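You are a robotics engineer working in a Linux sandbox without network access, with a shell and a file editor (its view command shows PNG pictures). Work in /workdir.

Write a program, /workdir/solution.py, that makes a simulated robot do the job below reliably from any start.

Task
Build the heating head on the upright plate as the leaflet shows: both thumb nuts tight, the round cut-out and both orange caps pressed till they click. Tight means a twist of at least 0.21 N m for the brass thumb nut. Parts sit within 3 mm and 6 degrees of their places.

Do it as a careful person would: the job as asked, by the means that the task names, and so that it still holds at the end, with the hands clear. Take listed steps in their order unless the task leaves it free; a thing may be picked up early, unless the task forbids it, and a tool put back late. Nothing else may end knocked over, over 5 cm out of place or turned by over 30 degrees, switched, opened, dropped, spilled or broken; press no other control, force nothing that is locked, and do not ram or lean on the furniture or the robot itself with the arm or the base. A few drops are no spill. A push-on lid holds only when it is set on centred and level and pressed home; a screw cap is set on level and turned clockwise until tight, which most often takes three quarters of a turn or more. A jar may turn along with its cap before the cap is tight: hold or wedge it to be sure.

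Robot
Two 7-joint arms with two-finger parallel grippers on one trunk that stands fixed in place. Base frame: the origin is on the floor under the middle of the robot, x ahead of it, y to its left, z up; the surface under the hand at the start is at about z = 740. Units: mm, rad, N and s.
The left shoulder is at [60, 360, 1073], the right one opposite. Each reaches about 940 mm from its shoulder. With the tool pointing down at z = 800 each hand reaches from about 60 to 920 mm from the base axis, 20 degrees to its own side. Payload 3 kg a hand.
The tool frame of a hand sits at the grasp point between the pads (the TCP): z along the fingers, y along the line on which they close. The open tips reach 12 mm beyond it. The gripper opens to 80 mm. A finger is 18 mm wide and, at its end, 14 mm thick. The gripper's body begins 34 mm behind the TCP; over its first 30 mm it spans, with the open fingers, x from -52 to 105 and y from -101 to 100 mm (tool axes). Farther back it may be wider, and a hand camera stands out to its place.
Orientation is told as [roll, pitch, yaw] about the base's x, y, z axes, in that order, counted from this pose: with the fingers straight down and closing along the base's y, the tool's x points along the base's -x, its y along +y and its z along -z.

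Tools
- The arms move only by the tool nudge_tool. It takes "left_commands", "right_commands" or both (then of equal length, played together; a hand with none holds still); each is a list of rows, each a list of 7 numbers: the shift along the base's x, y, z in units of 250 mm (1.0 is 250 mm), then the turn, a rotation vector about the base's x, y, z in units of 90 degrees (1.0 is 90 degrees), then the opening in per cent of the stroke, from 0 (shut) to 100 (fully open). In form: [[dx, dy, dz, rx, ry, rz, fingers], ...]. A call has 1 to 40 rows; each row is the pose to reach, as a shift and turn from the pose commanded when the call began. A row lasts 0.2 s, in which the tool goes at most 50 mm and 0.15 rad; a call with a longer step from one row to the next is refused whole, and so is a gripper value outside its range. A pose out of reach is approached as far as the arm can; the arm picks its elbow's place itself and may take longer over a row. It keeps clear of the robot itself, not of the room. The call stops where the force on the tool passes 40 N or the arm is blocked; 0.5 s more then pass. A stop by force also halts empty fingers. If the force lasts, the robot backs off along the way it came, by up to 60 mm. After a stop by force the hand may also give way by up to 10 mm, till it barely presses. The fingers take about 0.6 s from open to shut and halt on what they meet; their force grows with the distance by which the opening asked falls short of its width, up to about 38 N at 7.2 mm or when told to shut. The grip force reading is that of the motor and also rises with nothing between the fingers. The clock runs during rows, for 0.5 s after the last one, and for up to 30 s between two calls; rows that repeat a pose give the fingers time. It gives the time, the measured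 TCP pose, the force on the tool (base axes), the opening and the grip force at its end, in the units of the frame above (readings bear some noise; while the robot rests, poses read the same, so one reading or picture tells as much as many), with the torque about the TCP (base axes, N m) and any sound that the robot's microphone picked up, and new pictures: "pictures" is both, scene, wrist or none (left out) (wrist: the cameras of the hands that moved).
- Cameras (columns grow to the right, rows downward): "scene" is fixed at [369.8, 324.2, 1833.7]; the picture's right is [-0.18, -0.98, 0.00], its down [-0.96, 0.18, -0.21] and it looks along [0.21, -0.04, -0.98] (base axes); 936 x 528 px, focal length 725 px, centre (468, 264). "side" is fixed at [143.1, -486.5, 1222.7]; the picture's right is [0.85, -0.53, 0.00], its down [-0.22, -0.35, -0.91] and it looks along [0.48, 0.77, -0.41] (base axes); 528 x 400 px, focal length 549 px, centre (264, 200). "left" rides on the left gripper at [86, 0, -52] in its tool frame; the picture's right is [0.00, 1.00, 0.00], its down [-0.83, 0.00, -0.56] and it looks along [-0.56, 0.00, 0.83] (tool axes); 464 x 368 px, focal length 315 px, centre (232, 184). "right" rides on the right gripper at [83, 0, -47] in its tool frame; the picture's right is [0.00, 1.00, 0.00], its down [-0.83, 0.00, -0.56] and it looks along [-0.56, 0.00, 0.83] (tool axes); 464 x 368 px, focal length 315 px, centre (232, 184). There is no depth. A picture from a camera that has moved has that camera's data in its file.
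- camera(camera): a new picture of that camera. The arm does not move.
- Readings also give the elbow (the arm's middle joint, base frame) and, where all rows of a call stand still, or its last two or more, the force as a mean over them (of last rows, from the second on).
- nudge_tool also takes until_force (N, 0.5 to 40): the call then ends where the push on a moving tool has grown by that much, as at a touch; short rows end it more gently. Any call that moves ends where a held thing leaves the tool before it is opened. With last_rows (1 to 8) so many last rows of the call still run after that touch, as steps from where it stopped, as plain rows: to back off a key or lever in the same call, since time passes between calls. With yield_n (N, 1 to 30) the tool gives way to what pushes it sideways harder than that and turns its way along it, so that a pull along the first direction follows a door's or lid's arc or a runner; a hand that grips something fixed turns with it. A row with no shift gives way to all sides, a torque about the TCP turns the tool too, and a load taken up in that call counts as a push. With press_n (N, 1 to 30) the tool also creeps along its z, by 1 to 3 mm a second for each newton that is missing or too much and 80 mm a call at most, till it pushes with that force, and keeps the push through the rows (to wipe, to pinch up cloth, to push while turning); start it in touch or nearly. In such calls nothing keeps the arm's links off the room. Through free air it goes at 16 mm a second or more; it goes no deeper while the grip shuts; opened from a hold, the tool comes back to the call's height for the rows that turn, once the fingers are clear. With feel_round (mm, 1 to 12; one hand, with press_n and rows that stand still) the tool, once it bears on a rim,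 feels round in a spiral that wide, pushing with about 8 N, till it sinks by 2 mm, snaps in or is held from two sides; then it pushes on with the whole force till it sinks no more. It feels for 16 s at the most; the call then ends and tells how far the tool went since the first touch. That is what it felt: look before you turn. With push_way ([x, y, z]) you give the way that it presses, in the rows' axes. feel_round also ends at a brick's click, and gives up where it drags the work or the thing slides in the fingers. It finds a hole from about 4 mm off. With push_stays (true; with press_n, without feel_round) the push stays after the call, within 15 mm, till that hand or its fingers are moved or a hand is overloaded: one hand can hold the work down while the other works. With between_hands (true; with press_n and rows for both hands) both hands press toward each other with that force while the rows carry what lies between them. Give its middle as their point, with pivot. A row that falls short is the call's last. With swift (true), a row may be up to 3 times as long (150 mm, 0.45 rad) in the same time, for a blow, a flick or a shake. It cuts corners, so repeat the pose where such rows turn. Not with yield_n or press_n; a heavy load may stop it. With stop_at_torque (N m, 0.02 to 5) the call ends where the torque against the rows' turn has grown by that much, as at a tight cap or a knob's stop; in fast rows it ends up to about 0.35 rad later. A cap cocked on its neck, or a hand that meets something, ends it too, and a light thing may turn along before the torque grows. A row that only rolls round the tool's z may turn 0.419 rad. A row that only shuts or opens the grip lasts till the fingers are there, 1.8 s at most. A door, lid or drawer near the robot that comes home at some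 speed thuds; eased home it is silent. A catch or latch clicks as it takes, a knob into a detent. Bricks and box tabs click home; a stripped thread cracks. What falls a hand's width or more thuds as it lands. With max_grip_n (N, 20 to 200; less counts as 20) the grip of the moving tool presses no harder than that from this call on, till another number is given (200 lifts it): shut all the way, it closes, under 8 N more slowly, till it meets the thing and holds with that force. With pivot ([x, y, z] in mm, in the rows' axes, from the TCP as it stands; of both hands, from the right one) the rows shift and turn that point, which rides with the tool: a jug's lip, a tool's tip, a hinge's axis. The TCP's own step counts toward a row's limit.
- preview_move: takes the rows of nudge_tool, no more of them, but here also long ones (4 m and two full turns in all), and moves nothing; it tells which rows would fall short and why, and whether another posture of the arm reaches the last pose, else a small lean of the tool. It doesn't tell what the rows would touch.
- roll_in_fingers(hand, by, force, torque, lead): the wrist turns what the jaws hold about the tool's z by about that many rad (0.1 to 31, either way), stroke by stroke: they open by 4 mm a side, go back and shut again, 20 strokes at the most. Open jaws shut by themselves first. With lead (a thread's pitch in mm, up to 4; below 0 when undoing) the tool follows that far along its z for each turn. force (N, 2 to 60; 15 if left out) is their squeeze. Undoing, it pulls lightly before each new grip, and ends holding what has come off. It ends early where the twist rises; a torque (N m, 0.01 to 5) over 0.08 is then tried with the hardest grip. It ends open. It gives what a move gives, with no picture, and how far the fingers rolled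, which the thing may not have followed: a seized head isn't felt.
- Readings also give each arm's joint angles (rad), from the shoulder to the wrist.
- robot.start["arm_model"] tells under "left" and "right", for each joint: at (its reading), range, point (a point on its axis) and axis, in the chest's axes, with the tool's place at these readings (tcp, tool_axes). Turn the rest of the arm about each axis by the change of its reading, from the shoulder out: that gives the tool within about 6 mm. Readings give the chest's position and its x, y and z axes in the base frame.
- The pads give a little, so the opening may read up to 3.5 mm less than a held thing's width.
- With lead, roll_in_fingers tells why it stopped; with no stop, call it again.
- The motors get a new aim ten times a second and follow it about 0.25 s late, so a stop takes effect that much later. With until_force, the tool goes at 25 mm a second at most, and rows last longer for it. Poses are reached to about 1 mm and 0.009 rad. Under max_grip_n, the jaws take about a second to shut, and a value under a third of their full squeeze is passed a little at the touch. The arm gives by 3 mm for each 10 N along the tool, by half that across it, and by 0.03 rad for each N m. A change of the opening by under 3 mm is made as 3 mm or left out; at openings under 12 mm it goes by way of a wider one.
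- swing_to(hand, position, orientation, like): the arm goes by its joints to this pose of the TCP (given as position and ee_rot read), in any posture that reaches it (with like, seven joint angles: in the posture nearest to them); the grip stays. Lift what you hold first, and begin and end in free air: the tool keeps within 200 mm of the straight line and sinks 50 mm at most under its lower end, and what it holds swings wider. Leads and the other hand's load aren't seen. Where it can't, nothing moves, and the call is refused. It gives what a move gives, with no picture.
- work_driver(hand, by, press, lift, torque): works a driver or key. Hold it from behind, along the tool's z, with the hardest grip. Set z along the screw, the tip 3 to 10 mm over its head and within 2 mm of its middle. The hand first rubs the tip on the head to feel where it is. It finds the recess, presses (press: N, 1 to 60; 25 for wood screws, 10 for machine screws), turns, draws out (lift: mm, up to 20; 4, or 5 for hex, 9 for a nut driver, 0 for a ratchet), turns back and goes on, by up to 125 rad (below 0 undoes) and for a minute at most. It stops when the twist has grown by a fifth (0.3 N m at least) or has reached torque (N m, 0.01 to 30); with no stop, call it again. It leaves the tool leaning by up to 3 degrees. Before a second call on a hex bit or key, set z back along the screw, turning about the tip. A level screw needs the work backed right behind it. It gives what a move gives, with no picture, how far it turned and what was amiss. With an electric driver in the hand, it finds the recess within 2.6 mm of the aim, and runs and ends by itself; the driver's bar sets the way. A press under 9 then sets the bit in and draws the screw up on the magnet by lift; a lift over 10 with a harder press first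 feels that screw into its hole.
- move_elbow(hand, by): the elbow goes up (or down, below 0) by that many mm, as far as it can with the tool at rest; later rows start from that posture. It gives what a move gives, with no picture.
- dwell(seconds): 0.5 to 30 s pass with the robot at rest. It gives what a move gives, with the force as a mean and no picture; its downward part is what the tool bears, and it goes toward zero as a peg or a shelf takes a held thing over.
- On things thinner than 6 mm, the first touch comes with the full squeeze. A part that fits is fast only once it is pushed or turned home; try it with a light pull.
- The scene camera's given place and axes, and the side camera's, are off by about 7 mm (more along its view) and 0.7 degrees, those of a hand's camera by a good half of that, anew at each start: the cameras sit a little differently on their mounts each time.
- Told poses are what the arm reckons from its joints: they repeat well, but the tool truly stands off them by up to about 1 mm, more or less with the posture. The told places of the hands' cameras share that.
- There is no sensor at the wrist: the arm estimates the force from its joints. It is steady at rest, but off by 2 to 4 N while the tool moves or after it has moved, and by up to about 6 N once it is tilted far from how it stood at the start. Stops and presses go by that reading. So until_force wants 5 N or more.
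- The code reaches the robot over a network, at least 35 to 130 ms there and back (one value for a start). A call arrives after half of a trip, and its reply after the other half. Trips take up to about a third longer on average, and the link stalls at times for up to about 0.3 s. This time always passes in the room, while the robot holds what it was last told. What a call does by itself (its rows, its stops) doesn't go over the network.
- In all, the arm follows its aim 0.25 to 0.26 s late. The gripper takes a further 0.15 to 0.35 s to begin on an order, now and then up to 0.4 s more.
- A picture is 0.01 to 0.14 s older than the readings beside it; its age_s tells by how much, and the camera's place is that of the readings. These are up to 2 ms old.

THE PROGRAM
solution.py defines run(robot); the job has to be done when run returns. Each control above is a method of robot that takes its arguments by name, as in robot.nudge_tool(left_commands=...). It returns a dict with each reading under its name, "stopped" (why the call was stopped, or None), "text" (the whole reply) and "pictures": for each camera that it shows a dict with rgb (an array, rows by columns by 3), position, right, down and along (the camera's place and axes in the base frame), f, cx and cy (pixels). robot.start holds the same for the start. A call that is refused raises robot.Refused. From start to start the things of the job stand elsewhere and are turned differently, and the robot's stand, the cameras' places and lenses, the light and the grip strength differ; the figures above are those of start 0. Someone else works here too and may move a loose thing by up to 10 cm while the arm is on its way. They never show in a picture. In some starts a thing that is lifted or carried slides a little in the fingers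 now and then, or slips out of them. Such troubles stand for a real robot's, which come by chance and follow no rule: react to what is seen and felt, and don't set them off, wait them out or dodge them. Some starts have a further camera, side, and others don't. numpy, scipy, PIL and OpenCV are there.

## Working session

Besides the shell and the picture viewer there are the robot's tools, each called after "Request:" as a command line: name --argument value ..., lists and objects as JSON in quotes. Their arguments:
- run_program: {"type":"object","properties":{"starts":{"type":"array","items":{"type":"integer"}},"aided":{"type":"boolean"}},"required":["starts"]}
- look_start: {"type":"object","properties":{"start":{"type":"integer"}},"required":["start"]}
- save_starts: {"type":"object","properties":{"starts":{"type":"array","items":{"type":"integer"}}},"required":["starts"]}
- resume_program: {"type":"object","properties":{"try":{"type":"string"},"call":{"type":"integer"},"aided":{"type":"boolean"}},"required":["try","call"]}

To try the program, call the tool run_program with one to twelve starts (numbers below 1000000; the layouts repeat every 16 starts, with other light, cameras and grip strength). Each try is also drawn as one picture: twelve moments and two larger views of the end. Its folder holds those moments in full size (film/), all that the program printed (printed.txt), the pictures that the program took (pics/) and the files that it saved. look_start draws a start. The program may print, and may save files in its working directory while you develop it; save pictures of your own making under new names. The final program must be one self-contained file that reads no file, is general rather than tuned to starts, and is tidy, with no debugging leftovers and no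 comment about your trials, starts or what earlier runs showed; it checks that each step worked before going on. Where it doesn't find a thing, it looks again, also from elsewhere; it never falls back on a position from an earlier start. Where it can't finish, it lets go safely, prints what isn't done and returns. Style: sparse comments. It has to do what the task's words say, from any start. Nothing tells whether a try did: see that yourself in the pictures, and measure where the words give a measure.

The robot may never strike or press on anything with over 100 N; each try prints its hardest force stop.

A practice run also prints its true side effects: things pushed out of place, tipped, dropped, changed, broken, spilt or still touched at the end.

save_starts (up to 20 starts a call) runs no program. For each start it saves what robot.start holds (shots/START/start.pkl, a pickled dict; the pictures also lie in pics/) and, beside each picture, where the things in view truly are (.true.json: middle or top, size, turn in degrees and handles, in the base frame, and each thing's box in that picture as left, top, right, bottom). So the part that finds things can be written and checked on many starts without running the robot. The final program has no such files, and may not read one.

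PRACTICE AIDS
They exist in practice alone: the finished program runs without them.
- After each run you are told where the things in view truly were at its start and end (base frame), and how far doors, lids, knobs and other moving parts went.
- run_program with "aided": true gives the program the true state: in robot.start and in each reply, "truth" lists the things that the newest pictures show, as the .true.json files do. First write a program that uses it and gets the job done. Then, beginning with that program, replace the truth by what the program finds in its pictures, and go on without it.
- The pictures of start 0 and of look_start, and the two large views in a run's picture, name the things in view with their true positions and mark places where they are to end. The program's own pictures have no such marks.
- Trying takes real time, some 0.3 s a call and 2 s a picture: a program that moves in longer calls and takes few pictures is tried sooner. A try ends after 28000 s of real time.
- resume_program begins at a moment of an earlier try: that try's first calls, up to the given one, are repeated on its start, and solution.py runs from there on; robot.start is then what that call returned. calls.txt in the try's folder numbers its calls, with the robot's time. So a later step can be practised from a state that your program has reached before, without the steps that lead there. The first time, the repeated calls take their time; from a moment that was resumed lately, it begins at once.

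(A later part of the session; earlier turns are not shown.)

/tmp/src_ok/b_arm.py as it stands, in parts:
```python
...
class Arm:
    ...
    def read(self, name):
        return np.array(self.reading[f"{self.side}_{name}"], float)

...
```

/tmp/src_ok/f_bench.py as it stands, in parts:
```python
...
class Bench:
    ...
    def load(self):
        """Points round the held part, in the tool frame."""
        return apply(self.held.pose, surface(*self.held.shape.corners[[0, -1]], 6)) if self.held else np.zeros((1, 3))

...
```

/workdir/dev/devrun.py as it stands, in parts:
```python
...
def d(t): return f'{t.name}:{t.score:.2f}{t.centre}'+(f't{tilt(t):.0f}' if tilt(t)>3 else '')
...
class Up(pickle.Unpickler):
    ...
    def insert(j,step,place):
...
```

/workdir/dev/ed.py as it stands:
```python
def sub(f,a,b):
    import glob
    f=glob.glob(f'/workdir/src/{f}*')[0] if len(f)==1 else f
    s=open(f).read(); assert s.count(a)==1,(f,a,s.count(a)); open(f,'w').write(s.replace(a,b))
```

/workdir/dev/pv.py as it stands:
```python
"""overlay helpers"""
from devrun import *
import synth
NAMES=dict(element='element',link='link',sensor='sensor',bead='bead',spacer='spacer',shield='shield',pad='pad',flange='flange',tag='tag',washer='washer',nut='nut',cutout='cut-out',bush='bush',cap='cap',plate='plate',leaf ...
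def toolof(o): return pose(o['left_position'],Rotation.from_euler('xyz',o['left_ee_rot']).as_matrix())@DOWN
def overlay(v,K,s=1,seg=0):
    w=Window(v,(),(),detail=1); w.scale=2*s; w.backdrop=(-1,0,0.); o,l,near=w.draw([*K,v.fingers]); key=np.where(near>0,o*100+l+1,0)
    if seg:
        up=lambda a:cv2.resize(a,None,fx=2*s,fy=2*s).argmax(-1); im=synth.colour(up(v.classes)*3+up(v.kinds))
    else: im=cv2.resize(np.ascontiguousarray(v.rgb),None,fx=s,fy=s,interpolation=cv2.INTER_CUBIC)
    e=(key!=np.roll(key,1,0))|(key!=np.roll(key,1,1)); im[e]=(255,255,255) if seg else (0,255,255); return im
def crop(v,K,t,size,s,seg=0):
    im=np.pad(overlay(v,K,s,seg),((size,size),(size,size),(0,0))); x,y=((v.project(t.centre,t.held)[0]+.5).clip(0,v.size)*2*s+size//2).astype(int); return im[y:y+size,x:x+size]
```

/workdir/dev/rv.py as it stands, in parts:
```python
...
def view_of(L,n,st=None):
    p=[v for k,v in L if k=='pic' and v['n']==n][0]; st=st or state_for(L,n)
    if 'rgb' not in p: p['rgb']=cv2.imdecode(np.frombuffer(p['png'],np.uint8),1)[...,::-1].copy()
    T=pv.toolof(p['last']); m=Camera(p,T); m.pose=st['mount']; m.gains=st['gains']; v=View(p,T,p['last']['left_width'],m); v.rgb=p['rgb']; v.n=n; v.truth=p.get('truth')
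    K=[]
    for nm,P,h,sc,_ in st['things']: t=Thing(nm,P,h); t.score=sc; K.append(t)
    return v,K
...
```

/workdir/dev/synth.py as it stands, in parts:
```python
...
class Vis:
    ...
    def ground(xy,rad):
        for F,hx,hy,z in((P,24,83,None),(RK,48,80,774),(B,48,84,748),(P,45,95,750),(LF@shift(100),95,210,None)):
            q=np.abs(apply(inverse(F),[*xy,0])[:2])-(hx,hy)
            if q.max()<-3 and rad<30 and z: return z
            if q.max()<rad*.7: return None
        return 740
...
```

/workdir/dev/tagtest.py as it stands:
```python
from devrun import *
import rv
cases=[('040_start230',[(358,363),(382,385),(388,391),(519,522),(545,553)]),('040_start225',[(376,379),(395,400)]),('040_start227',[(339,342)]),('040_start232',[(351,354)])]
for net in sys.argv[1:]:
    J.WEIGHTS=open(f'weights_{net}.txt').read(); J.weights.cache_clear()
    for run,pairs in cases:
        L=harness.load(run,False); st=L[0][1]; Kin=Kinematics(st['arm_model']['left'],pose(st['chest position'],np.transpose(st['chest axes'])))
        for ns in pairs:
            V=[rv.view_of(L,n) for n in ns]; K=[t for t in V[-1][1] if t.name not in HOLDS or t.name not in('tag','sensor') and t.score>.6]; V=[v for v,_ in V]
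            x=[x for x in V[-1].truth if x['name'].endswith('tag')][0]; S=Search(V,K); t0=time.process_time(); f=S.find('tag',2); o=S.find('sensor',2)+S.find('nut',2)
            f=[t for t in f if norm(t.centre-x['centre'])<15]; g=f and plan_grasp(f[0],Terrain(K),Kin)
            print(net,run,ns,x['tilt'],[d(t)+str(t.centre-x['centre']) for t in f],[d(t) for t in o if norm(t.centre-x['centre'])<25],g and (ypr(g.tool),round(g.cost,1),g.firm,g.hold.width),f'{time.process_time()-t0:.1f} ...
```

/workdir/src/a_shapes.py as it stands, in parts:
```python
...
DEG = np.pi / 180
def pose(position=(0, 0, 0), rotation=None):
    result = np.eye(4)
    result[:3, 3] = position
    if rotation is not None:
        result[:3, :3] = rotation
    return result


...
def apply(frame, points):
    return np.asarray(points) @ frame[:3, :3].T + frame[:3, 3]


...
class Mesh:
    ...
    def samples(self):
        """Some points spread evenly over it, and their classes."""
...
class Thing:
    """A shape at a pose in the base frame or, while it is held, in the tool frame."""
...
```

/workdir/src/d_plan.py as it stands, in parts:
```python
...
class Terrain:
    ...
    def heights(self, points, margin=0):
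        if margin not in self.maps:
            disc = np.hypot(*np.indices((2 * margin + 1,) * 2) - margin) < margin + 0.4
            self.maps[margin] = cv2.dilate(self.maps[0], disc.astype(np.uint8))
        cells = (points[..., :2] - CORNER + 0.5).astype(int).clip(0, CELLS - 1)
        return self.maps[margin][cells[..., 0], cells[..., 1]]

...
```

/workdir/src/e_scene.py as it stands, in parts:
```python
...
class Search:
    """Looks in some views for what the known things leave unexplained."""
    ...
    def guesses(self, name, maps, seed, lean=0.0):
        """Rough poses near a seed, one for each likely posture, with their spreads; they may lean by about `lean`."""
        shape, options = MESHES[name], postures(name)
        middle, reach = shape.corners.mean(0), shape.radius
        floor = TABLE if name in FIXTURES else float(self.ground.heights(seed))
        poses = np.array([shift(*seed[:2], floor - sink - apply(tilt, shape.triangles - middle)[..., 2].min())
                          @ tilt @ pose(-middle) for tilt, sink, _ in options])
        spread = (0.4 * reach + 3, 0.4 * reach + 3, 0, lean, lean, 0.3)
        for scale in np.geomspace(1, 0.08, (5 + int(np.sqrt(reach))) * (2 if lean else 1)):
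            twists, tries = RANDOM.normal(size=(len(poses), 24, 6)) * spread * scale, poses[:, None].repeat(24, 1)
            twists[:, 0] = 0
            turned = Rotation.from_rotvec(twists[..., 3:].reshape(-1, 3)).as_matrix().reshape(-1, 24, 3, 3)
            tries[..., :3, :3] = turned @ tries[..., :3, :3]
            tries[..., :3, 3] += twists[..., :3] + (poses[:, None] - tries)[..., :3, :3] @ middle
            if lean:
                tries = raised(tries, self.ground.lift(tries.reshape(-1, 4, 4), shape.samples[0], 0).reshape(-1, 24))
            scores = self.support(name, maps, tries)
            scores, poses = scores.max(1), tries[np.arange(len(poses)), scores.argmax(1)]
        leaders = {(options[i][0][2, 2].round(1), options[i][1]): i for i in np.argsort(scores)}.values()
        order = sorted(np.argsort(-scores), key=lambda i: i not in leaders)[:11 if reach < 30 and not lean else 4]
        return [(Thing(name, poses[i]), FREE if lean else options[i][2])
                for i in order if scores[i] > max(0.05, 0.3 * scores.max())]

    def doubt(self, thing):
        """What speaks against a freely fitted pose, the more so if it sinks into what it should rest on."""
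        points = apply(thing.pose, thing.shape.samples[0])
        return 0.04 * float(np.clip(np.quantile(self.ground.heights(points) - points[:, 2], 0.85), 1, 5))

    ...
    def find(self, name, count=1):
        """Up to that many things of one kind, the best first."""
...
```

```bash
cd /workdir; for s in 246 230 262 245 277; do echo == $s; grep -E "^#" runs/041_start$s/calls.log | grep -E "STEP|SETBACK|seize|SET DOWN|DRAG|FAILED|READY|TEST|held" | cut -c1-150 | head -34; done
```

```text
== 246
# === STEP 10 tag call 67 cpu 53 mem 268
# seize tag:0.77[553.  263.6 756.2]t49 [77, 30, 0] open 56 cost 9.9 firm True corr [-0.12, -0.35, 0.08]
# held 81 tag:0.79[-0.3 -0.3 10.9]t87 moved [ 2.1 -0.3 -0.4]r[ 2.6 -8.2 -1.7]  err[ 0.1 -1.   0.1]
# SET DOWN tag:0.79[-0.3 -0.3 10.9]t87 True
# seize tag:0.76[445.  254.8 740.8]t161 [-98, 40, 0] open 56 cost 19.4 firm True corr [-0.17, 0.42, -0.06]
# held 101 tag:0.35[-5.8 -0.8 16.5]t123 moved [ 2.9 -0.1  3.9]r[ 0.  -0.6 -0. ]  err[-13.6  -6.5  -5.9]
# SET DOWN tag:0.35[-5.8 -0.8 16.5]t123 False
# SETBACK move the tag slipped out of the fingers
# seize tag:0.56[392.3 233.  745.3]t103 [-107, 10, 0] open 56 cost 11.9 firm True corr [0.09, 0.11, 0.17]
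# held 137 tag:0.84[-2.9  0.2  7.7]t91 moved [ 0.6  0.1 -1.2]r[-0.3 -1.6  0.2]  err[ 0.9  0.7 -0.9]
# SET DOWN tag:0.84[-2.9  0.2  7.7]t91 True
# seize tag:0.68[447.2 239.2 745.3]t103 [-16, 10, 0] open 56 cost 11.3 firm True corr [0.05, 0.04, 0.22]
# held 156 tag:0.84[-2.9  0.3  8.1]t92 moved [ 0.3  0.2 -0.6]r[-0.1 -0.7 -0. ]  err[ 0.7  0.3 -0.9]
# SET DOWN tag:0.84[-2.9  0.3  8.1]t92 True
# SETBACK move the tag slipped out of the fingers
# seize tag:0.52[441.1 274.3 745.4]t104 [58, 10, 0] open 56 cost 11.4 firm True corr [0.19, -0.19, -0.17]
# held 182 tag:0.86[-3.2  0.2  7.7]t92 moved [ 0.3  0.2 -0.5]r[-0.1 -2.9  0. ]  err[ 0.6  0.2 -0.8]
# SET DOWN tag:0.86[-3.2  0.2  7.7]t92 True
# seize tag:0.60[440.5 252.2 745.1]t103 [-105, 10, 0] open 56 cost 11.9 firm True corr [0.01, -0.08, -0.13]
# held 202 tag:0.80[1.4 0.1 8.9]t113 moved [ 0.2  0.1 -0.6]r[ 0.  -0.4 -0. ]  err[ 0.6  0.3 -1.2]
# SET DOWN tag:0.80[1.4 0.1 8.9]t113 True
# seize tag:0.54[444.8 248.8 745.3]t102 [165, -10, 0] open 56 cost 11.3 firm True corr [-0.24, -0.03, 0.2]
# held 221 tag:0.85[-2.8  0.4  8.2]t108 moved [-1.   0.4 -1.2]r[ 0.1 -4.  -0.1]  err[-0.6  0.1 -1.3]
# SET DOWN tag:0.85[-2.8  0.4  8.2]t108 True
== 230
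# === STEP 10 tag call 66 cpu 53 mem 269
# seize tag:0.65[552.8 263.2 756.5]t47 [-103, 40, 0] open 56 cost 7.7 firm True corr [0.1, 0.12, 0.15]
# held 80 tag:0.42[-8.5  0.3  8. ]t10 moved [-1.2  0.2 -1.4]r[0.  0.6 0. ]  err[-12.8   0.2  -0.9]
# SET DOWN tag:0.42[-8.5  0.3  8. ]t10 False
# SETBACK move the tag slipped out of the fingers
# seize tag:0.67[487.3 287.7 746.3]t103 [170, -10, 0] open 56 cost 11.8 firm True corr [-0.09, -0.08, -0.05]
# held 150 tag:0.85[-1.6 -0.2 10.2]t110 moved [-0.3 -0.2 -0.7]r[ 0.  -3.6  0.1]  err[-0.2  0.2 -0.6]
# SET DOWN tag:0.85[-1.6 -0.2 10.2]t110 True
# seize tag:0.55[444.7 249.8 746. ]t101 [-104, -10, 0] open 56 cost 12.0 firm True corr [-0.08, 0.08, -0.01]
# held 169 tag:0.86[-1.3 -0.2  8.1]t110 moved [-0.  -0.1 -0.5]r[ 0.2 -1.5 -0. ]  err[-0.5 -0.9 -0.5]
# SET DOWN tag:0.86[-1.3 -0.2  8.1]t110 True
# seize tag:0.52[444.6 250.2 745.6]t101 [-105, -10, 0] open 56 cost 11.5 firm True corr [0.12, -0.09, 0.39]
# held 188 tag:0.86[-1.5 -0.2  8.8]t109 moved [-0.2 -0.1 -0.7]r[ 0.  -2.2  0.1]  err[-0.4 -0.6 -0.6]
# SET DOWN tag:0.86[-1.5 -0.2  8.8]t109 True
# seize tag:0.57[444.8 250.2 745.6]t102 [75, 10, 0] open 56 cost 11.9 firm True corr [-0.02, 0.2, 0.16]
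# held 208 tag:0.80[1.4 0.2 8.7]t113 moved [ 0.   0.2 -0.5]r[ 0.1 -1.4  0. ]  err[ 0.1  0.6 -1.3]
# SET DOWN tag:0.80[1.4 0.2 8.7]t113 True
# seize tag:0.56[445.  249.1 745.5]t105 [60, 10, 0] open 56 cost 12.1 firm True corr [0.05, -0.04, 0.0]
# held 229 tag:0.85[-2.9 -0.2  7.4]t93 moved [ 0.7 -0.1 -1.1]r[-0.4 -1.7  0.5]  err[-0.2  0.1 -0.6]
# SET DOWN tag:0.85[-2.9 -0.2  7.4]t93 True
== 262
# === STEP 10 tag call 68 cpu 52 mem 269
# seize tag:0.77[552.7 263.3 756.8]t48 [-103, 40, 0] open 56 cost 7.7 firm True corr [0.03, 0.18, -0.12]
# SETBACK seize the fingers missed the tag
# seize tag:0.83[556.7 254.  752.9] [-159, 0, 0] open 26 cost 0.0 firm True corr [0.19, -0.12, -0.22]
# held 96 tag:0.91[13.4  0.   8.6] moved [-0.1  0.   0.2]r[-0.2  0.7  0.3]  err[ 0.4  0.4 -0.6]
# held 97 tag:0.90[13.4  0.   8.6] moved [0. 0. 0.]r[0. 0. 0.]  err[ 0.4  0.4 -0.6]
# READY tag:0.90[13.4  0.   8.6] [0] hand [-159, 0, 0]
# TEST DROP
# seize tag:0.83[508.4 118.6 744.6] [29, 0, 0] open 26 cost 0.0 firm True corr [0.16, 0.08, -0.35]
# held 123 tag:0.86[-13.5   0.    8.6] moved [-0.1  0.  -0.2]r[ 0.  0. -0.]  err[ 0.1  0.3 -0.8]
# held 124 tag:0.86[-13.5   0.    8.6] moved [0. 0. 0.]r[-0. -0.  0.]  err[ 0.1  0.3 -0.8]
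# READY tag:0.86[-13.5   0.    8.6] [1] hand [29, 0, 0]
# TEST DROP
# seize tag:0.84[428.7  62.4 744.7] [29, 0, 0] open 26 cost 0.0 firm True corr [0.15, -0.07, -0.3]
# held 150 tag:0.85[-13.3   0.1   8.2] moved [-0.2  0.1 -0.1]r[-0.  -0.1 -0.1]  err[ 0.2  0.3 -0.2]
# held 151 tag:0.86[-13.3   0.1   8.2] moved [0. 0. 0.]r[-0. -0. -0.]  err[ 0.2  0.3 -0.2]
# READY tag:0.86[-13.3   0.1   8.2] [0] hand [29, 0, 0]
# TEST DROP
# seize tag:0.85[452.   96.5 744.7] [-146, 0, 0] open 26 cost 0.0 firm True corr [-0.01, -0.07, -0.29]
# held 183 tag:0.90[12.8  0.1  9. ] moved [0.  0.1 0.7]r[-0.1 -0.6  0. ]  err[-0.6 -0.2 -0.7]
# held 184 tag:0.90[12.8  0.1  9. ] moved [0. 0. 0.]r[ 0.  0. -0.]  err[ 0.4 -0.2 -0.7]
# READY tag:0.90[12.8  0.1  9. ] [0] hand [-146, 0, 0]
# TEST DROP
# seize tag:0.85[477.7 110.  744.6] [29, 0, 0] open 26 cost 0.0 firm True corr [0.12, -0.06, -0.38]
# held 213 tag:0.86[-13.4   0.    8.5] moved [0. 0. 0.]r[-0.  0.  0.]  err[ 0.4  0.4 -0.8]
# held 214 tag:0.86[-13.4   0.    8.5] moved [0. 0. 0.]r[-0.  0.  0.]  err[ 0.4  0.4 -0.8]
# READY tag:0.86[-13.4   0.    8.5] [1] hand [29, 0, 0]
# SETBACK do enough
== 245
# === STEP 10 tag call 65 cpu 50 mem 270
# seize tag:0.66[653.6 113.6 756.8]t49 [-95, 40, 0] open 50 cost 11.0 firm True corr [-0.12, -0.01, -0.25]
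# held 79 tag:0.45[-8.1 -0.1 10. ]t14 moved [-2.   0.1 -0.8]r[-0.   4.6  0.1]  err[-14.    0.9  -1.3]
# SET DOWN tag:0.45[-8.1 -0.1 10. ]t14 False
# seize tag:0.84[489.6  58.6 744.9] [-90, 0, 0] open 26 cost 0.0 firm True corr [0.12, 0.05, -0.17]
# held 98 tag:0.89[13.5 -0.2 10.2] moved [-0.3 -0.2  0.9]r[-0.1  0.5 -0.5]  err[ 0.3  0.  -1.5]
# held 99 tag:0.89[13.5 -0.2 10.2] moved [0. 0. 0.]r[ 0.  0. -0.]  err[ 0.3  0.  -1.5]
# READY tag:0.89[13.5 -0.2 10.2] [1] hand [-90, 0, 0]
# TEST DROP
# seize tag:0.90[451.7 106.4 744.4] [-91, 0, 0] open 26 cost 0.0 firm True corr [-0.11, 0.0, -0.45]
# held 142 tag:0.89[13.5  0.   9.3] moved [-0.1  0.   0.4]r[-0.1  0.  -0.6]  err[-0.4 -0.  -1.3]
# held 143 tag:0.89[13.5  0.   9.3] moved [0. 0. 0.]r[-0. -0.  0.]  err[-0.4 -0.  -1.3]
# READY tag:0.89[13.5  0.   9.3] [1] hand [-92, 0, 0]
# TEST DROP
# seize tag:0.83[446.  196.1 739.6]t169 [-96, 40, 0] open 26 cost 20.5 firm True corr [0.09, -0.03, -0.04]
# held 168 tag:0.80[ 0.9  0.1 21.9]t128 moved [ 0.2 -0.3 -0.3]r[ 0.4 -3.2 -0.5]  err[-0.6 -0.4 -5.4]
# SET DOWN tag:0.80[ 0.9  0.1 21.9]t128 False
# seize tag:0.86[429.7 174.5 744.1] [179, 0, 0] open 26 cost 1.0 firm True corr [-0.11, -0.02, 0.05]
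# held 190 tag:0.67[-13.2  -0.1   8.2] moved [-0.2 -0.1 -1. ]r[ 0.1  1.1 -0.2]  err[-0.1 -0.2  0.6]
# held 191 tag:0.66[-13.2  -0.1   8.2] moved [0. 0. 0.]r[-0. -0.  0.]  err[-0.1 -0.2  0.6]
# READY tag:0.66[-13.2  -0.1   8.2] [0] hand [179, 0, 0]
# SETBACK do enough
== 277
# === STEP 10 tag call 68 cpu 49 mem 269
# seize tag:0.67[653.8 113.8 756.5]t48 [-97, 40, 0] open 53 cost 8.9 firm True corr [0.08, -0.05, 0.01]
# held 82 tag:0.73[-5.1  0.4  6.7]t14 moved [ 1.6  0.4 -2.5]r[ 2.9  4.8 -1.8]  err[-0.2  1.1  1.4]
# SET DOWN tag:0.73[-5.1  0.4  6.7]t14 True
# seize tag:0.82[495.1  43.  744.2]t3 [7, 0, 0] open 26 cost 0.9 firm True corr [0.13, -0.01, 0.03]
# held 104 tag:0.85[-13.7   0.1   8.5] moved [-0.2  0.1 -0.4]r[-0.1  0.7 -0.5]  err[ 0.4 -0.  -0.4]
# held 105 tag:0.84[-13.7   0.1   8.5] moved [0. 0. 0.]r[-0.  0. -0.]  err[ 1.4 -0.  -0.4]
# READY tag:0.84[-13.7   0.1   8.5] [0] hand [7, 0, 0]
# TEST DROP
# seize tag:0.76[464.7   0.8 740.2]t166 [2, 0, 0] open 26 cost 19.9 firm True corr [0.2, 0.1, -0.0]
# held 139 tag:0.74[-13.7  -0.1  11.3]t167 moved [ 0.  -0.1 -1. ]r[-0.1 -0.1 -0.4]  err[ 0.2 -0.4 -3.8]
# SET DOWN tag:0.74[-13.7  -0.1  11.3]t167 True
# seize tag:0.85[448.5  -1.3 744.6] [-175, 0, 0] open 26 cost 0.0 firm True corr [-0.02, -0.05, -0.34]
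# held 158 tag:0.86[12.8  0.1  9.2] moved [-0.   0.1  0.7]r[ 0.   0.1 -0.1]  err[-0.  -0.5 -0.6]
# held 159 tag:0.86[12.8  0.1  9.2] moved [0. 0. 0.]r[-0.  0.  0.]  err[-0.  -0.5 -0.6]
# READY tag:0.86[12.8  0.1  9.2] [0] hand [-175, 0, 0]
# TEST DROP
# seize tag:0.79[503.9  -6.1 739.7]t169 [-1, 0, 0] open 26 cost 20.1 firm True corr [0.2, 0.08, 0.11]
# held 184 tag:0.78[-13.3   0.1  13.2]t167 moved [-0.2  0.1 -1.2]r[ 0.   2.1 -0. ]  err[ 0.  -0.3 -4.1]
# SET DOWN tag:0.78[-13.3   0.1  13.2]t167 True
# seize tag:0.82[470.1   9.8 744.4] [-179, 0, 0] open 26 cost 0.0 firm True corr [-0.05, -0.12, -0.53]
# held 203 tag:0.86[13.3  0.1  8.8] moved [-0.1  0.1  0.1]r[ 0.1  1.  -0. ]  err[ 0.4 -0.4 -1. ]
# held 204 tag:0.86[13.3  0.1  8.8] moved [0. 0. 0.]r[-0. -0.  0.]  err[ 0.4  0.6 -1. ]
# READY tag:0.86[13.3  0.1  8.8] [1] hand [-179, 0, 0]
# SETBACK do enough
```

```bash
cd /workdir/dev; grep -n -A3 '"tag"' ../src/a_shapes.py | head -20; grep -n "PITCH_RANGE =" -B1 -A1 ../src/*.py; grep -n "^def prism" -A22 ../src/a_shapes.py | head -50; cat rs.py; sed -n 1,400p ../runs/041_start246/calls.log | awk '/^13[0-9] |^14[0-9] /' | cut -c1-170
```

```text
209:    return (prism(blade, 0, 1.8, "tag") + openings("tag", [(0, 3.4)], 0, 1.8)
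210:            + prism(rectangle(5, 6, 2.5), -38, -19, "tag", SIDE).at(shift(z=5) @ turn(Y, 90 * DEG)))
211-
212-
213-def plate_mesh():
--
243:    "element": element_mesh(), "tag": tag_mesh(),
244-    "link": lathe("link", [(0, 0), (2.7, 0.01), (3.5, 0.8), (3.5, 22), (6.5, 22.01), (6.5, 36.2), (5.7, 37), (0, 37)]),
245-    "sensor": lathe("sensor", [(0, 0), (2.2, 0.01), (3, 1), (3, 30)])
246-    + lathe("sensor", [(0, 30), (6.7, 30.01), (6.7, 41.7), (5.7, 42.5), (0, 42.51)], count=6)
162:def prism(outline, low, high, name, ends=FACE):
163-    return (band(loop(outline, low), loop(outline, high), name, SIDE)
164-            + lid(outline, high, name, ends) + lid(outline, low, name, ends, False))
165-
166-
167-def lathe(name, profile, marks=(), count=24):
168-    """A turned shape from (radius, z) points; marks are the numbers of its marked segments."""
169-    return join([band(loop(circle(r0, count), z0), loop(circle(r1, count), z1), name,
170-                      MARK if i in marks else FACE if z0 == z1 else SIDE)
171-                 for i, ((r0, z0), (r1, z1)) in enumerate(zip(profile, profile[1:]))])
172-
173-
174-def sleeve(name, radius, height, bore, chamfer):
175-    return lathe(name, [(0, 0), (bore, 0), (radius - chamfer, 0), (radius, chamfer), (radius, height - chamfer),
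176-                        (radius - chamfer, height), (bore, height), (0, height)], (0, 6))
177-
178-
179-def openings(name, holes, low, high):
180-    return join([lid(circle(radius) + (0, y), z, name, MARK, up)
181-                 for y, radius in holes for z, up in ((high + 0.05, True), (low - 0.05, False)) if np.isfinite(z)])
182-
183-
184-def four_holes(outer, inner):
"""rs.py run:n run:n ... : picture over labels"""
from rv import *
cols=[]
for a in sys.argv[1:]:
    run,n=a.split(':'); v,K=view_of(harness.load(run,False),int(n)); cols.append(np.vstack([pv.overlay(v,K,1,seg=g) for g in(0,1)]))
cv2.imwrite('/workdir/v/a.png',np.hstack(cols)[...,::-1])
130 t=268 l 5r d=(0.8 2.6 -18.2) g=56.0  -> (392.4 235.0 810.0) rot(0.007 0.179 -1.871) F(-0.2 -0.9 -0.7) w=56.1 tz=0.14 
131 t=269 l 3r d=(0.1 -0.0 -25.1) g=56.0  -> (392.1 235.3 784.5) rot(0.003 0.178 -1.875) F(-1.0 1.2 -0.8) w=56.1 tz=-0.06 
132 camera left
133 t=270 l 1r d=(0.2 0.0 -7.8) g=56.0  -> (393.0 235.0 776.7) rot(0.004 0.178 -1.873) F(-0.2 1.2 -0.3) w=56.1 tz=0.36 
134 t=272 l 9r d=(-0.0 -0.0 -22.0) g=56.0 until_force=6 -> (393.2 235.0 754.6) rot(-0.002 0.171 -1.874) F(-0.6 1.0 -0.4) w=56.1 tz=0.27 
135 t=274 l 2r d=(0.0 0.0 0.0) g=0.0  -> (393.1 234.9 754.7) rot(-0.002 0.171 -1.874) F(-0.6 1.1 -0.4) w=44.7 tz=0.26 
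136 t=276 l 5r d=(0.0 0.0 30.0) g=0.0  -> (393.2 235.2 784.2) rot(-0.002 0.171 -1.873) F(-0.5 0.4 -2.0) w=44.7 tz=0.00 
137 camera left
138 t=281 l 17r d=(50.5 0.3 27.7) g=0.0  -> (444.0 235.3 812.2) rot(-0.002 0.175 -0.260) F(-0.8 0.3 -2.5) w=44.7 tz=0.09 
139 t=282 l 3r d=(-0.1 -0.0 -41.9) g=0.0  -> (443.6 235.7 770.4) rot(0.000 0.173 -0.263) F(0.3 1.2 -2.6) w=44.7 tz=0.19 
140 t=284 l 8r d=(-0.0 -0.1 -15.7) g=0.0 until_force=6 -> (443.8 235.3 754.4) rot(0.000 0.173 -0.263) F(0.7 -0.5 -2.1) w=44.7 tz=0.22 
141 t=286 l 2r d=(0.0 0.0 0.0) g=54.7  -> (443.9 235.3 754.4) rot(0.000 0.173 -0.263) F(0.8 -0.5 -2.1) w=54.6 tz=0.21 
142 t=287 l 5r d=(0.0 0.0 45.0) g=54.7  -> (443.3 235.6 799.7) rot(-0.002 0.173 -0.263) F(1.5 0.4 -2.1) w=54.6 tz=0.26 
143 t=289 l 3r d=(22.6 -7.6 26.4) g=54.7  -> (465.8 228.1 826.1) rot(0.002 0.087 -0.347) F(0.0 0.2 -2.1) w=54.6 tz=0.26 
144 t=291 l 2r d=(0.1 -0.1 -0.0) g=54.7  -> (465.7 228.0 826.0) rot(0.002 0.087 -0.347) F(0.1 0.1 -2.1) w=54.6 tz=0.26 
145 camera left
146 t=296 l 17r d=(-20.8 6.6 3.0) g=54.7  -> (445.4 234.7 829.4) rot(0.000 -0.176 -2.095) F(-0.4 -0.4 -2.4) w=54.6 tz=0.21 
147 t=297 l 2r d=(-0.0 -0.1 -0.1) g=54.7  -> (445.4 234.6 829.3) rot(-0.002 -0.176 -2.093) F(-0.3 -0.4 -2.3) w=54.6 tz=0.21 
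148 camera left
149 t=303 l 17r d=(0.0 5.2 -19.3) g=56.0  -> (445.0 239.5 809.6) rot(0.000 0.175 -0.281) F(-0.1 -1.0 -1.1) w=54.6 tz=0.18 
```

```bash
cd /workdir/dev; python3 - <<'E'
from ed import sub
sub('d','''    """How a part is held, in its own frame. It can be fitted if it leans by less than `lean` in the jaws,
    and rights itself if it is put down leaning by less than `settles`."""''','''    """How a part is held, in its own frame. It can be fitted if it leans by less than `lean` in the jaws,
    and rights itself if it is put down leaning by less than `settles`; `detour` is the cost of leaning more."""''')
sub('d','''    settles: float = 20 * DEG
''','''    settles: float = 20 * DEG
    detour: float = TWO_STAGES
''')
sub('d','''CLEARANCES = ((5.0, 3, 0.0), (3.5, 2, 1.0), (2.0, 1, 3.0))
TWO_STAGES = 11.0
''','''CLEARANCES = ((5.0, 3, 0.0), (3.5, 2, 1.0), (2.0, 1, 3.0))
''')
sub('d','''- grasps

@dataclass''','''- grasps

TWO_STAGES = 11.0


@dataclass''')
sub('d','lean=-np.pi, settles=50 * DEG)','lean=-np.pi, settles=48 * DEG, detour=50)')
sub('d','TWO_STAGES + stays_over)','hold.detour + stays_over)')
sub('d','thing.name == "tag" and thing.pose[2, 2] < 0.85','thing.name == "tag" and abs(thing.pose[2, 2]) < 0.4')
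E
for s in 245 277 246; do grep -E "^# (review|seize)" ../runs/041_start$s/calls.log | grep -B2 -E "seize.*t1[67]" | cut -c1-200; done; sed -n 204,211p ../src/a_shapes.py; cat rv.py | head -30
```

```text
# review [154] -  + tag:0.79[445.9 196.3 745. ] err[-0.1  0.3 -0. ]
# review [157, 160] - tag:0.79[445.9 196.3 745. ] + tag:0.83[445.9 196.1 739.6]t169 err[-0.1  0.1 -5.4]
# seize tag:0.83[446.  196.1 739.6]t169 [-96, 40, 0] open 26 cost 20.5 firm True corr [0.09, -0.03, -0.04]
# review [120] -  + tag:0.79[464.3   0.5 740.2]t172 err[ 0.3 -0.5 -4.8]
# review [123, 130] - tag:0.79[464.3   0.5 740.2]t172 + tag:0.76[464.5   0.7 740.2]t167 err[ 0.5 -0.3 -4.8]
# seize tag:0.76[464.7   0.8 740.2]t166 [2, 0, 0] open 26 cost 19.9 firm True corr [0.2, 0.1, -0.0]
--
# review [168] -  + flange:0.45[300.7  38.2 814.5]t94 tag:0.77[505.1  -6.1 745. ] err[ 1.1 -0.1 -0. ]
# review [171, 174] - flange:0.45[300.7  38.2 814.5]t94 tag:0.77[505.1  -6.1 745. ] + tag:0.79[503.7  -6.2 739.6]t169 err[-0.3 -0.2 -5.4]
# seize tag:0.79[503.9  -6.1 739.7]t169 [-1, 0, 0] open 26 cost 20.1 firm True corr [0.2, 0.08, 0.11]
# seize tag:0.77[553.  263.6 756.2]t49 [77, 30, 0] open 56 cost 9.9 firm True corr [-0.12, -0.35, 0.08]
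# review [89, 93] - tag:1.00[444.9 250.3 749.3]t41 + tag:0.76[445.1 254.4 740.9]t162 err[ 0.1 -0.6 -4.1]
# seize tag:0.76[445.  254.8 740.8]t161 [-98, 40, 0] open 56 cost 19.4 firm True corr [-0.17, 0.42, -0.06]


def tag_mesh():
    ring = circle(8)
    blade = np.vstack([ring[18:], ring[:7], [(-19, 8), (-19, -8)]])
    return (prism(blade, 0, 1.8, "tag") + openings("tag", [(0, 3.4)], 0, 1.8)
            + prism(rectangle(5, 6, 2.5), -38, -19, "tag", SIDE).at(shift(z=5) @ turn(Y, 90 * DEG)))

"""rv.py RUN n1,n2,.. [name] : overlay of the logged state on views (rgb over seg); name -> crops round that thing"""
from devrun import *
import pv
from lib import sheet
def state_for(L,n):
    S=[v for k,v in L if k=='state']; c=[s for s in S if n in s['views']]
    return c[-1] if c else ([s for s in S if s['n']>=n] or S[-1:])[0]
def view_of(L,n,st=None):
    p=[v for k,v in L if k=='pic' and v['n']==n][0]; st=st or state_for(L,n)
    if 'rgb' not in p: p['rgb']=cv2.imdecode(np.frombuffer(p['png'],np.uint8),1)[...,::-1].copy()
    T=pv.toolof(p['last']); m=Camera(p,T); m.pose=st['mount']; m.gains=st['gains']; v=View(p,T,p['last']['left_width'],m); v.rgb=p['rgb']; v.n=n; v.truth=p.get('truth')
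    K=[]
    for nm,P,h,sc,_ in st['things']: t=Thing(nm,P,h); t.score=sc; K.append(t)
    return v,K
if __name__=='__main__':
    L=harness.load(sys.argv[1],False); cols=[]
    for n in eval(sys.argv[2]+','):
        v,K=view_of(L,n)
        if len(sys.argv)>3:
            c=[t for t in K if t.name==sys.argv[3]]; t=max(c,key=lambda t:(t.held,-norm(v.project(t.centre,t.held)[0]-v.centre))); print(n,d(t),np.round(agreement(t,windows_on([t],[v],K)),2).tolist())
            s=int(sys.argv[4]) if len(sys.argv)>4 else 2; cols.append(np.vstack([pv.crop(v,K,t,300,s,seg=g) for g in(0,1)]))
        else: cols.append(np.vstack([pv.overlay(v,K,1,seg=g) for g in(0,1)]))
    cv2.imwrite('/workdir/v/a.png',np.hstack(cols)[...,::-1])
```

```bash
cd /workdir/dev; cat > /tmp/t.py <<'E'
import sys; sys.path.insert(0,'/workdir/dev')
from devrun import *
import rv
for run,ns in [('041_start245',(157,160)),('041_start277',(171,174)),('041_start246',(89,93))]:
    L=harness.load(run,False); V=[rv.view_of(L,n) for n in ns]; K=[t for t in V[-1][1] if t.name!='tag']; V=[v for v,_ in V]
    x=[x for x in V[-1].truth if x['name'].endswith('tag')][0]; S=Search(V,K)
    f=Search.resolve
    def res(s,g,most=4):
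        r=f(s,g,most); print('  ',[d(t)+f'({s.doubt(t):.2f})' for t,_ in g],'->',d(r),s.doubt(r)); return r
    Search.resolve=res
    print(run,x['centre'],x['tilt']); r=S.find('tag',2); Search.resolve=f
    pts=apply(r[0].pose,r[0].shape.samples[0]); print(len(pts),np.quantile(pts[:,2],[0,.15,.5,.85,1]),np.unique(S.ground.heights(pts)))
E
python3 /tmp/t.py; grep -n "def samples" -B1 -A12 ../src/a_shapes.py; grep -n "^def agreement" -A22 ../src/c_sight.py
```

```text
041_start245 [446.0, 196.0, 745.0] 0
   ['tag:0.59[446.5 196.8 742. ]t131(0.06)', 'tag:0.39[443.4 193.4 747.9]t45(0.04)', 'tag:0.41[444.8 194.4 744.9](0.04)', 'tag:0.84[445.9 196.2 739.6]t170(0.04)', 'tag:0.30[447.8 212.1 759.7]t33(0.04)', 'tag:0.60[446.7 196.9 741.9]t131(0.06)', 'tag:0.60[446.6 196.7 741.7]t132(0.06)', 'tag:0.57[446.3 196.1 741. ]t132(0.09)', 'tag:0.59[444.8 196.3 740.7]t132(0.10)', 'tag:0.56[445.  196.3 741.1]t129(0.09)', 'tag:0.38[446.8 193.3 747.4]t130(0.04)'] -> tag:0.84[445.9 196.2 739.6]t170 0.043258601598575065
50 [735.6 738.9 741.4 745.  747.7] [740.]
041_start277 [504.0, -6.0, 745.0] 0
   ['tag:0.68[504.2  -5.6 741.1]t143(0.05)', 'tag:0.42[502.3  -7.7 745.8]t33(0.04)', 'tag:0.79[503.7  -6.2 739.7]t169(0.04)', 'tag:0.44[502.7  -6.4 745. ](0.04)', 'tag:0.61[502.   -6.2 750.4]t26(0.04)', 'tag:0.68[504.2  -5.6 741. ]t144(0.06)', 'tag:0.70[504.2  -7.5 741.3]t139(0.05)', 'tag:0.63[504.3  -5.7 741.9]t137(0.04)', 'tag:0.70[504.2  -7.5 741.4]t139(0.05)', 'tag:0.60[504.4  -5.8 742.4]t134(0.04)', 'tag:0.70[504.2  -7.5 741.2]t139(0.06)'] -> tag:0.79[503.7  -6.2 739.7]t169 0.04
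50 [735.8 739.  741.9 745.4 748. ] [740.]
041_start246 [445.0, 255.0, 745.0] 0
   ['tag:0.41[444.3 253.8 745.9]t137(0.04)', 'tag:0.41[444.4 256.7 747.2]t37(0.04)', 'tag:0.43[444.  255.2 745.1](0.04)', 'tag:0.75[445.2 254.6 740.8]t167(0.04)', 'tag:0.63[444.7 255.2 750.7]t22(0.04)', 'tag:0.39[444.2 254.1 746.5]t130(0.04)', 'tag:0.41[444.2 253.7 746. ]t138(0.04)', 'tag:0.59[445.8 254.5 743.5]t131(0.04)', 'tag:0.39[444.4 254.  746.3]t131(0.04)', 'tag:0.30[444.5 254.9 746.9]t114(0.04)', 'tag:0.55[445.7 254.6 743.8]t128(0.04)'] -> tag:0.76[445.1 254.4 740.9]t162 0.04
50 [736.6 739.7 742.8 746.9 749.4] [740.]
105-    @cached_property
106:    def samples(self):
107-        """Some points spread evenly over it, and their classes."""
108-        points = (np.array([(6, 1, 1), (1, 6, 1), (1, 1, 6)]) / 8 @ self.triangles).reshape(-1, 3)
109-        chosen, distances = [0], np.full(len(points), np.inf)
110-        while len(chosen) < 50:
111-            distances = np.minimum(distances, np.linalg.norm(points - points[chosen[-1]], axis=1))
112-            chosen.append(distances.argmax())
113-        return points[chosen], self.labels[np.array(chosen) // 3] // 3
114-
115-    def __add__(self, other):
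116-        return join([self, other])
117-
118-    def at(self, frame):
222:def agreement(thing, windows):
223-    """From 0 to 1, how well the pictures bear out a thing's pose; and how many cells of it they show."""
224-    if not windows:
225-        return 0.0, 0.0
226-    common, either, area, shared, kinds = (np.array(a) for a in zip(*[w.overlap(thing) for w in windows]))
227-    weight = 1 / np.sqrt(either + 20)
228-    shared, kinds = weight @ shared, weight @ kinds
229-    alike = (shared / (kinds + 1e-6)) @ np.sqrt(kinds) / (np.sqrt(kinds).sum() + 1e-6)
230-    return float(weight @ common / (weight @ either + 1e-6) * (0.5 + 0.5 * alike)), float(area.sum())
231-
232-
233-def fit(things, windows, spreads, reaches=(3, 2, 1.5, 1.2), mount_spread=None, play=0.4):
234-    """Moves the things, and the camera's mount if it has a spread, till their edges match the pictures.
235-
236-    A spread tells how far a pose may be off, as shifts and turns along its frame's axes;
237-    `play` is how far the arm may be off its readings from one view to the next.
238-    """
239-    movers = [*things, windows[0].view.mount] if windows else []
240-    spreads = np.vstack([np.broadcast_to(spreads, (len(things), 6)), mount_spread or [1e-6] * 6])
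241-    stiffness, moved = 1 / spreads.ravel() ** 2, np.zeros(spreads.size)
242-    for reach in reaches if windows else ():
243-        matrix, vector = np.diag(stiffness), -stiffness * moved
244-        for window in windows:
```

```bash
cd /workdir/dev; python3 - <<'E'
from ed import sub
sub('e','''        leaders = {(options[i][0][2, 2].round(1), options[i][1]): i for i in np.argsort(scores)}.values()
        order = sorted(np.argsort(-scores), key=lambda i: i not in leaders)[:11 if reach < 30 and not lean else 4]
        return [(Thing(name, poses[i]), FREE if lean else options[i][2])
                for i in order if scores[i] > max(0.05, 0.3 * scores.max())]
''','''        ahead = (name == "tag") & (poses[:, :3, 0] @ poses[scores.argmax(), :3, 0] > 0)
        leaders = {(*options[i][0][2, :3].round(1), options[i][1], ahead[i]): i for i in np.argsort(scores)}.values()
        order = sorted(np.argsort(-scores), key=lambda i: i not in leaders)
        return [(Thing(name, poses[i]), FREE if lean else options[i][2])
                for i in order[:max(len(leaders), 11 if reach < 30 and not lean else 4)]
                if scores[i] > max(0.05, 0.3 * scores.max())]
''')
s=open('tagtest.py').read()
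s=s.replace("cases=[","cases=[('041_start245',[(157,160)]),('041_start277',[(171,174),(123,130)]),('041_start246',[(89,93),(145,148),(69,73)]),('041_start230',[(69,73),(158,161)]),")
s=s.replace("        for ns in pairs:\n","        pics=sorted({v['n'] for k,v in L if k=='pic'})\n        for ns in pairs:\n            ns=sorted({min(pics,key=lambda p:abs(p-n)) for n in ns})\n")
open('tagtest.py','w').write(s)
E
python3 tagtest.py n7 > /tmp/tt7.log & python3 tagtest.py n8 > /tmp/tt8.log; wait; cut -c1-230 /tmp/tt7.log /tmp/tt8.log
```

```text
n7 041_start245 [157, 160] 0 ['tag:0.90[445.7 196.6 745. ][-0.3  0.6  0. ]'] [] (array([-96,   0,   0]), np.float64(0.7), True, 15.5) 0.8s
n7 041_start277 [171, 174] 0 ['tag:0.86[504.2  -6.4 745. ][ 0.2 -0.4 -0. ]'] [] (array([179,   0,   0]), np.float64(0.0), True, 15.5) 0.7s
n7 041_start277 [123, 130] 0 ['tag:0.85[464.7   1.  744.9][ 0.7  0.  -0.1]'] [] (array([3, 0, 0]), np.float64(0.0), True, 15.5) 0.7s
n7 041_start246 [89, 93] 0 ['tag:0.80[445.5 255.  745.1][0.5 0.  0.1]'] [] (array([174,   0,   0]), np.float64(0.9), True, 15.5) 0.7s
n7 041_start246 [145, 148] 103 ['tag:0.67[447.1 239.  744.9]t103[ 0.1 -0.  -2.1]'] [] (array([-16,  40,   0]), np.float64(12.0), True, 46) 0.8s
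n7 041_start246 [70, 73] 50 ['tag:0.77[553.2 264.  756.2]t49[ 1.2  1.  -0.8]'] [] (array([180,   2, -10]), np.float64(16.0), False, 15.5) 1.0s
n7 041_start230 [69, 72] 50 ['tag:0.65[552.6 263.  756.3]t48[ 0.6  0.  -0.7]'] [] (array([ 2,  0, 12]), np.float64(16.1), False, 15.5) 1.4s
n7 041_start230 [158, 161] 103 ['tag:0.55[444.8 249.7 745.9]t101[-0.2 -0.3 -1.1]'] [] (array([-104,   40,    0]), np.float64(12.6), True, 46) 0.6s
n7 040_start230 [358, 363] 50 ['tag:0.77[552.9 263.  756.3]t48[ 0.9  0.  -0.7]'] [] (array([ 3, -2, 10]), np.float64(16.0), False, 15.5) 0.9s
n7 040_start230 [382, 385] 103 ['tag:0.52[444.8 154.8 745.8]t103[-0.2 -0.2 -1.2]'] [] (array([14, 40,  0]), np.float64(12.6), True, 46) 0.7s
n7 040_start230 [388, 391] 103 ['tag:0.48[445.  154.7 745.8]t103[-0.  -0.3 -1.2]'] [] (array([13, 40,  0]), np.float64(12.6), True, 46) 1.0s
n7 040_start230 [519, 522] 103 ['tag:0.55[445.  155.1 745.8]t103[-0.   0.1 -1.2]'] [] (array([14, 40,  0]), np.float64(12.5), True, 46) 0.6s
n7 040_start230 [545, 553] 103 ['tag:0.60[444.5 155.5 745.5]t102[-0.5  0.5 -1.5]'] [] (array([14, 40,  0]), np.float64(12.1), True, 46) 0.8s
n7 040_start225 [376, 379] 0 ['tag:0.87[667.6 160.3 753.1][-0.4  0.3  0.1]'] [] (array([-178,    0,    0]), np.float64(3.0), True, 15.5) 0.8s
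n7 040_start225 [395, 400] 0 ['tag:0.90[544.6 160.4 745. ][-0.4  0.4  0. ]'] [] (array([-91,   0,   0]), np.float64(0.0), True, 15.5) 0.8s
n7 040_start227 [339, 342] 0 ['tag:0.89[562.2  33.5 753. ][ 0.2  0.5 -0. ]'] [] (array([174,   0,   0]), np.float64(0.0), True, 15.5) 0.8s
n7 040_start232 [351, 354] 18 ['tag:0.75[646.8 217.4 754.3]t174[ 0.8  0.4 -5.7]'] [] (array([-166,   40,    0]), np.float64(20.7), True, 15.5) 2.1s
n8 041_start245 [157, 160] 0 ['tag:0.91[445.7 196.7 745. ][-0.3  0.7  0. ]'] [] (array([-96,   0,   0]), np.float64(0.7), True, 15.5) 0.8s
n8 041_start277 [171, 174] 0 ['tag:0.86[504.2  -6.4 745. ][ 0.2 -0.4 -0. ]'] [] (array([-1,  0,  0]), np.float64(0.0), True, 15.5) 0.7s
n8 041_start277 [123, 130] 0 ['tag:0.85[464.8   1.  744.9][ 0.8  0.  -0.1]'] [] (array([3, 0, 0]), np.float64(0.0), True, 15.5) 0.7s
n8 041_start246 [89, 93] 0 ['tag:0.81[445.5 255.  745.1][0.5 0.  0.1]'] [] (array([-6,  0,  0]), np.float64(0.9), True, 15.5) 0.7s
n8 041_start246 [145, 148] 103 ['tag:0.63[447.2 239.1 745.1]t102[ 0.2  0.1 -1.9]'] [] (array([-16,  40,   0]), np.float64(12.0), True, 46) 0.7s
n8 041_start246 [70, 73] 50 ['tag:0.77[552.9 263.8 756.7]t48[ 0.9  0.8 -0.3]'] [] (array([-179,    3,  -10]), np.float64(16.0), False, 15.5) 0.9s
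n8 041_start230 [69, 72] 50 ['tag:0.66[552.5 263.  756.4]t48[ 0.5  0.  -0.6]'] [] (array([-180,    0,  -12]), np.float64(15.8), False, 15.5) 1.5s
n8 041_start230 [158, 161] 103 ['tag:0.48[444.5 249.9 745.8]t102[-0.5 -0.1 -1.2]'] [] (array([-104,   40,    0]), np.float64(12.4), True, 46) 0.6s
n8 040_start230 [358, 363] 50 ['tag:0.78[552.9 263.1 756.5]t47[ 0.9  0.1 -0.5]'] [] (array([-177,    0,  -12]), np.float64(16.0), False, 15.5) 0.8s
n8 040_start230 [382, 385] 103 ['tag:0.47[444.8 154.8 745.8]t104[-0.2 -0.2 -1.2]'] [] (array([14, 40,  0]), np.float64(12.6), True, 46) 0.7s
n8 040_start230 [388, 391] 103 ['tag:0.45[445.  154.8 746. ]t103[-0.  -0.2 -1. ]'] [] (array([13, 40,  0]), np.float64(12.7), True, 46) 0.9s
n8 040_start230 [519, 522] 103 ['tag:0.51[444.9 155.3 745.7]t103[-0.1  0.3 -1.3]'] [] (array([13, 40,  0]), np.float64(12.6), True, 46) 0.6s
n8 040_start230 [545, 553] 103 ['tag:0.61[444.5 155.6 745.6]t102[-0.5  0.6 -1.4]'] [] (array([14, 40,  0]), np.float64(12.1), True, 46) 0.8s
n8 040_start225 [376, 379] 0 ['tag:0.87[667.6 160.2 753.1][-0.4  0.2  0.1]'] [] (array([-178,    0,    0]), np.float64(3.0), True, 15.5) 0.8s
n8 040_start225 [395, 400] 0 ['tag:0.91[544.6 160.5 745. ][-0.4  0.5 -0. ]'] [] (array([-91,   0,   0]), np.float64(0.0), True, 15.5) 0.8s
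n8 040_start227 [339, 342] 0 ['tag:0.89[562.2  33.5 753. ][ 0.2  0.5 -0. ]'] [] (array([-6,  0,  0]), np.float64(0.0), True, 15.5) 0.8s
n8 040_start232 [351, 354] 18 ['tag:0.82[646.4 217.3 759.7]t18[ 0.4  0.3 -0.3]'] [] (array([ 15, -10,   0]), np.float64(2.0), True, 15.5) 0.8s
```

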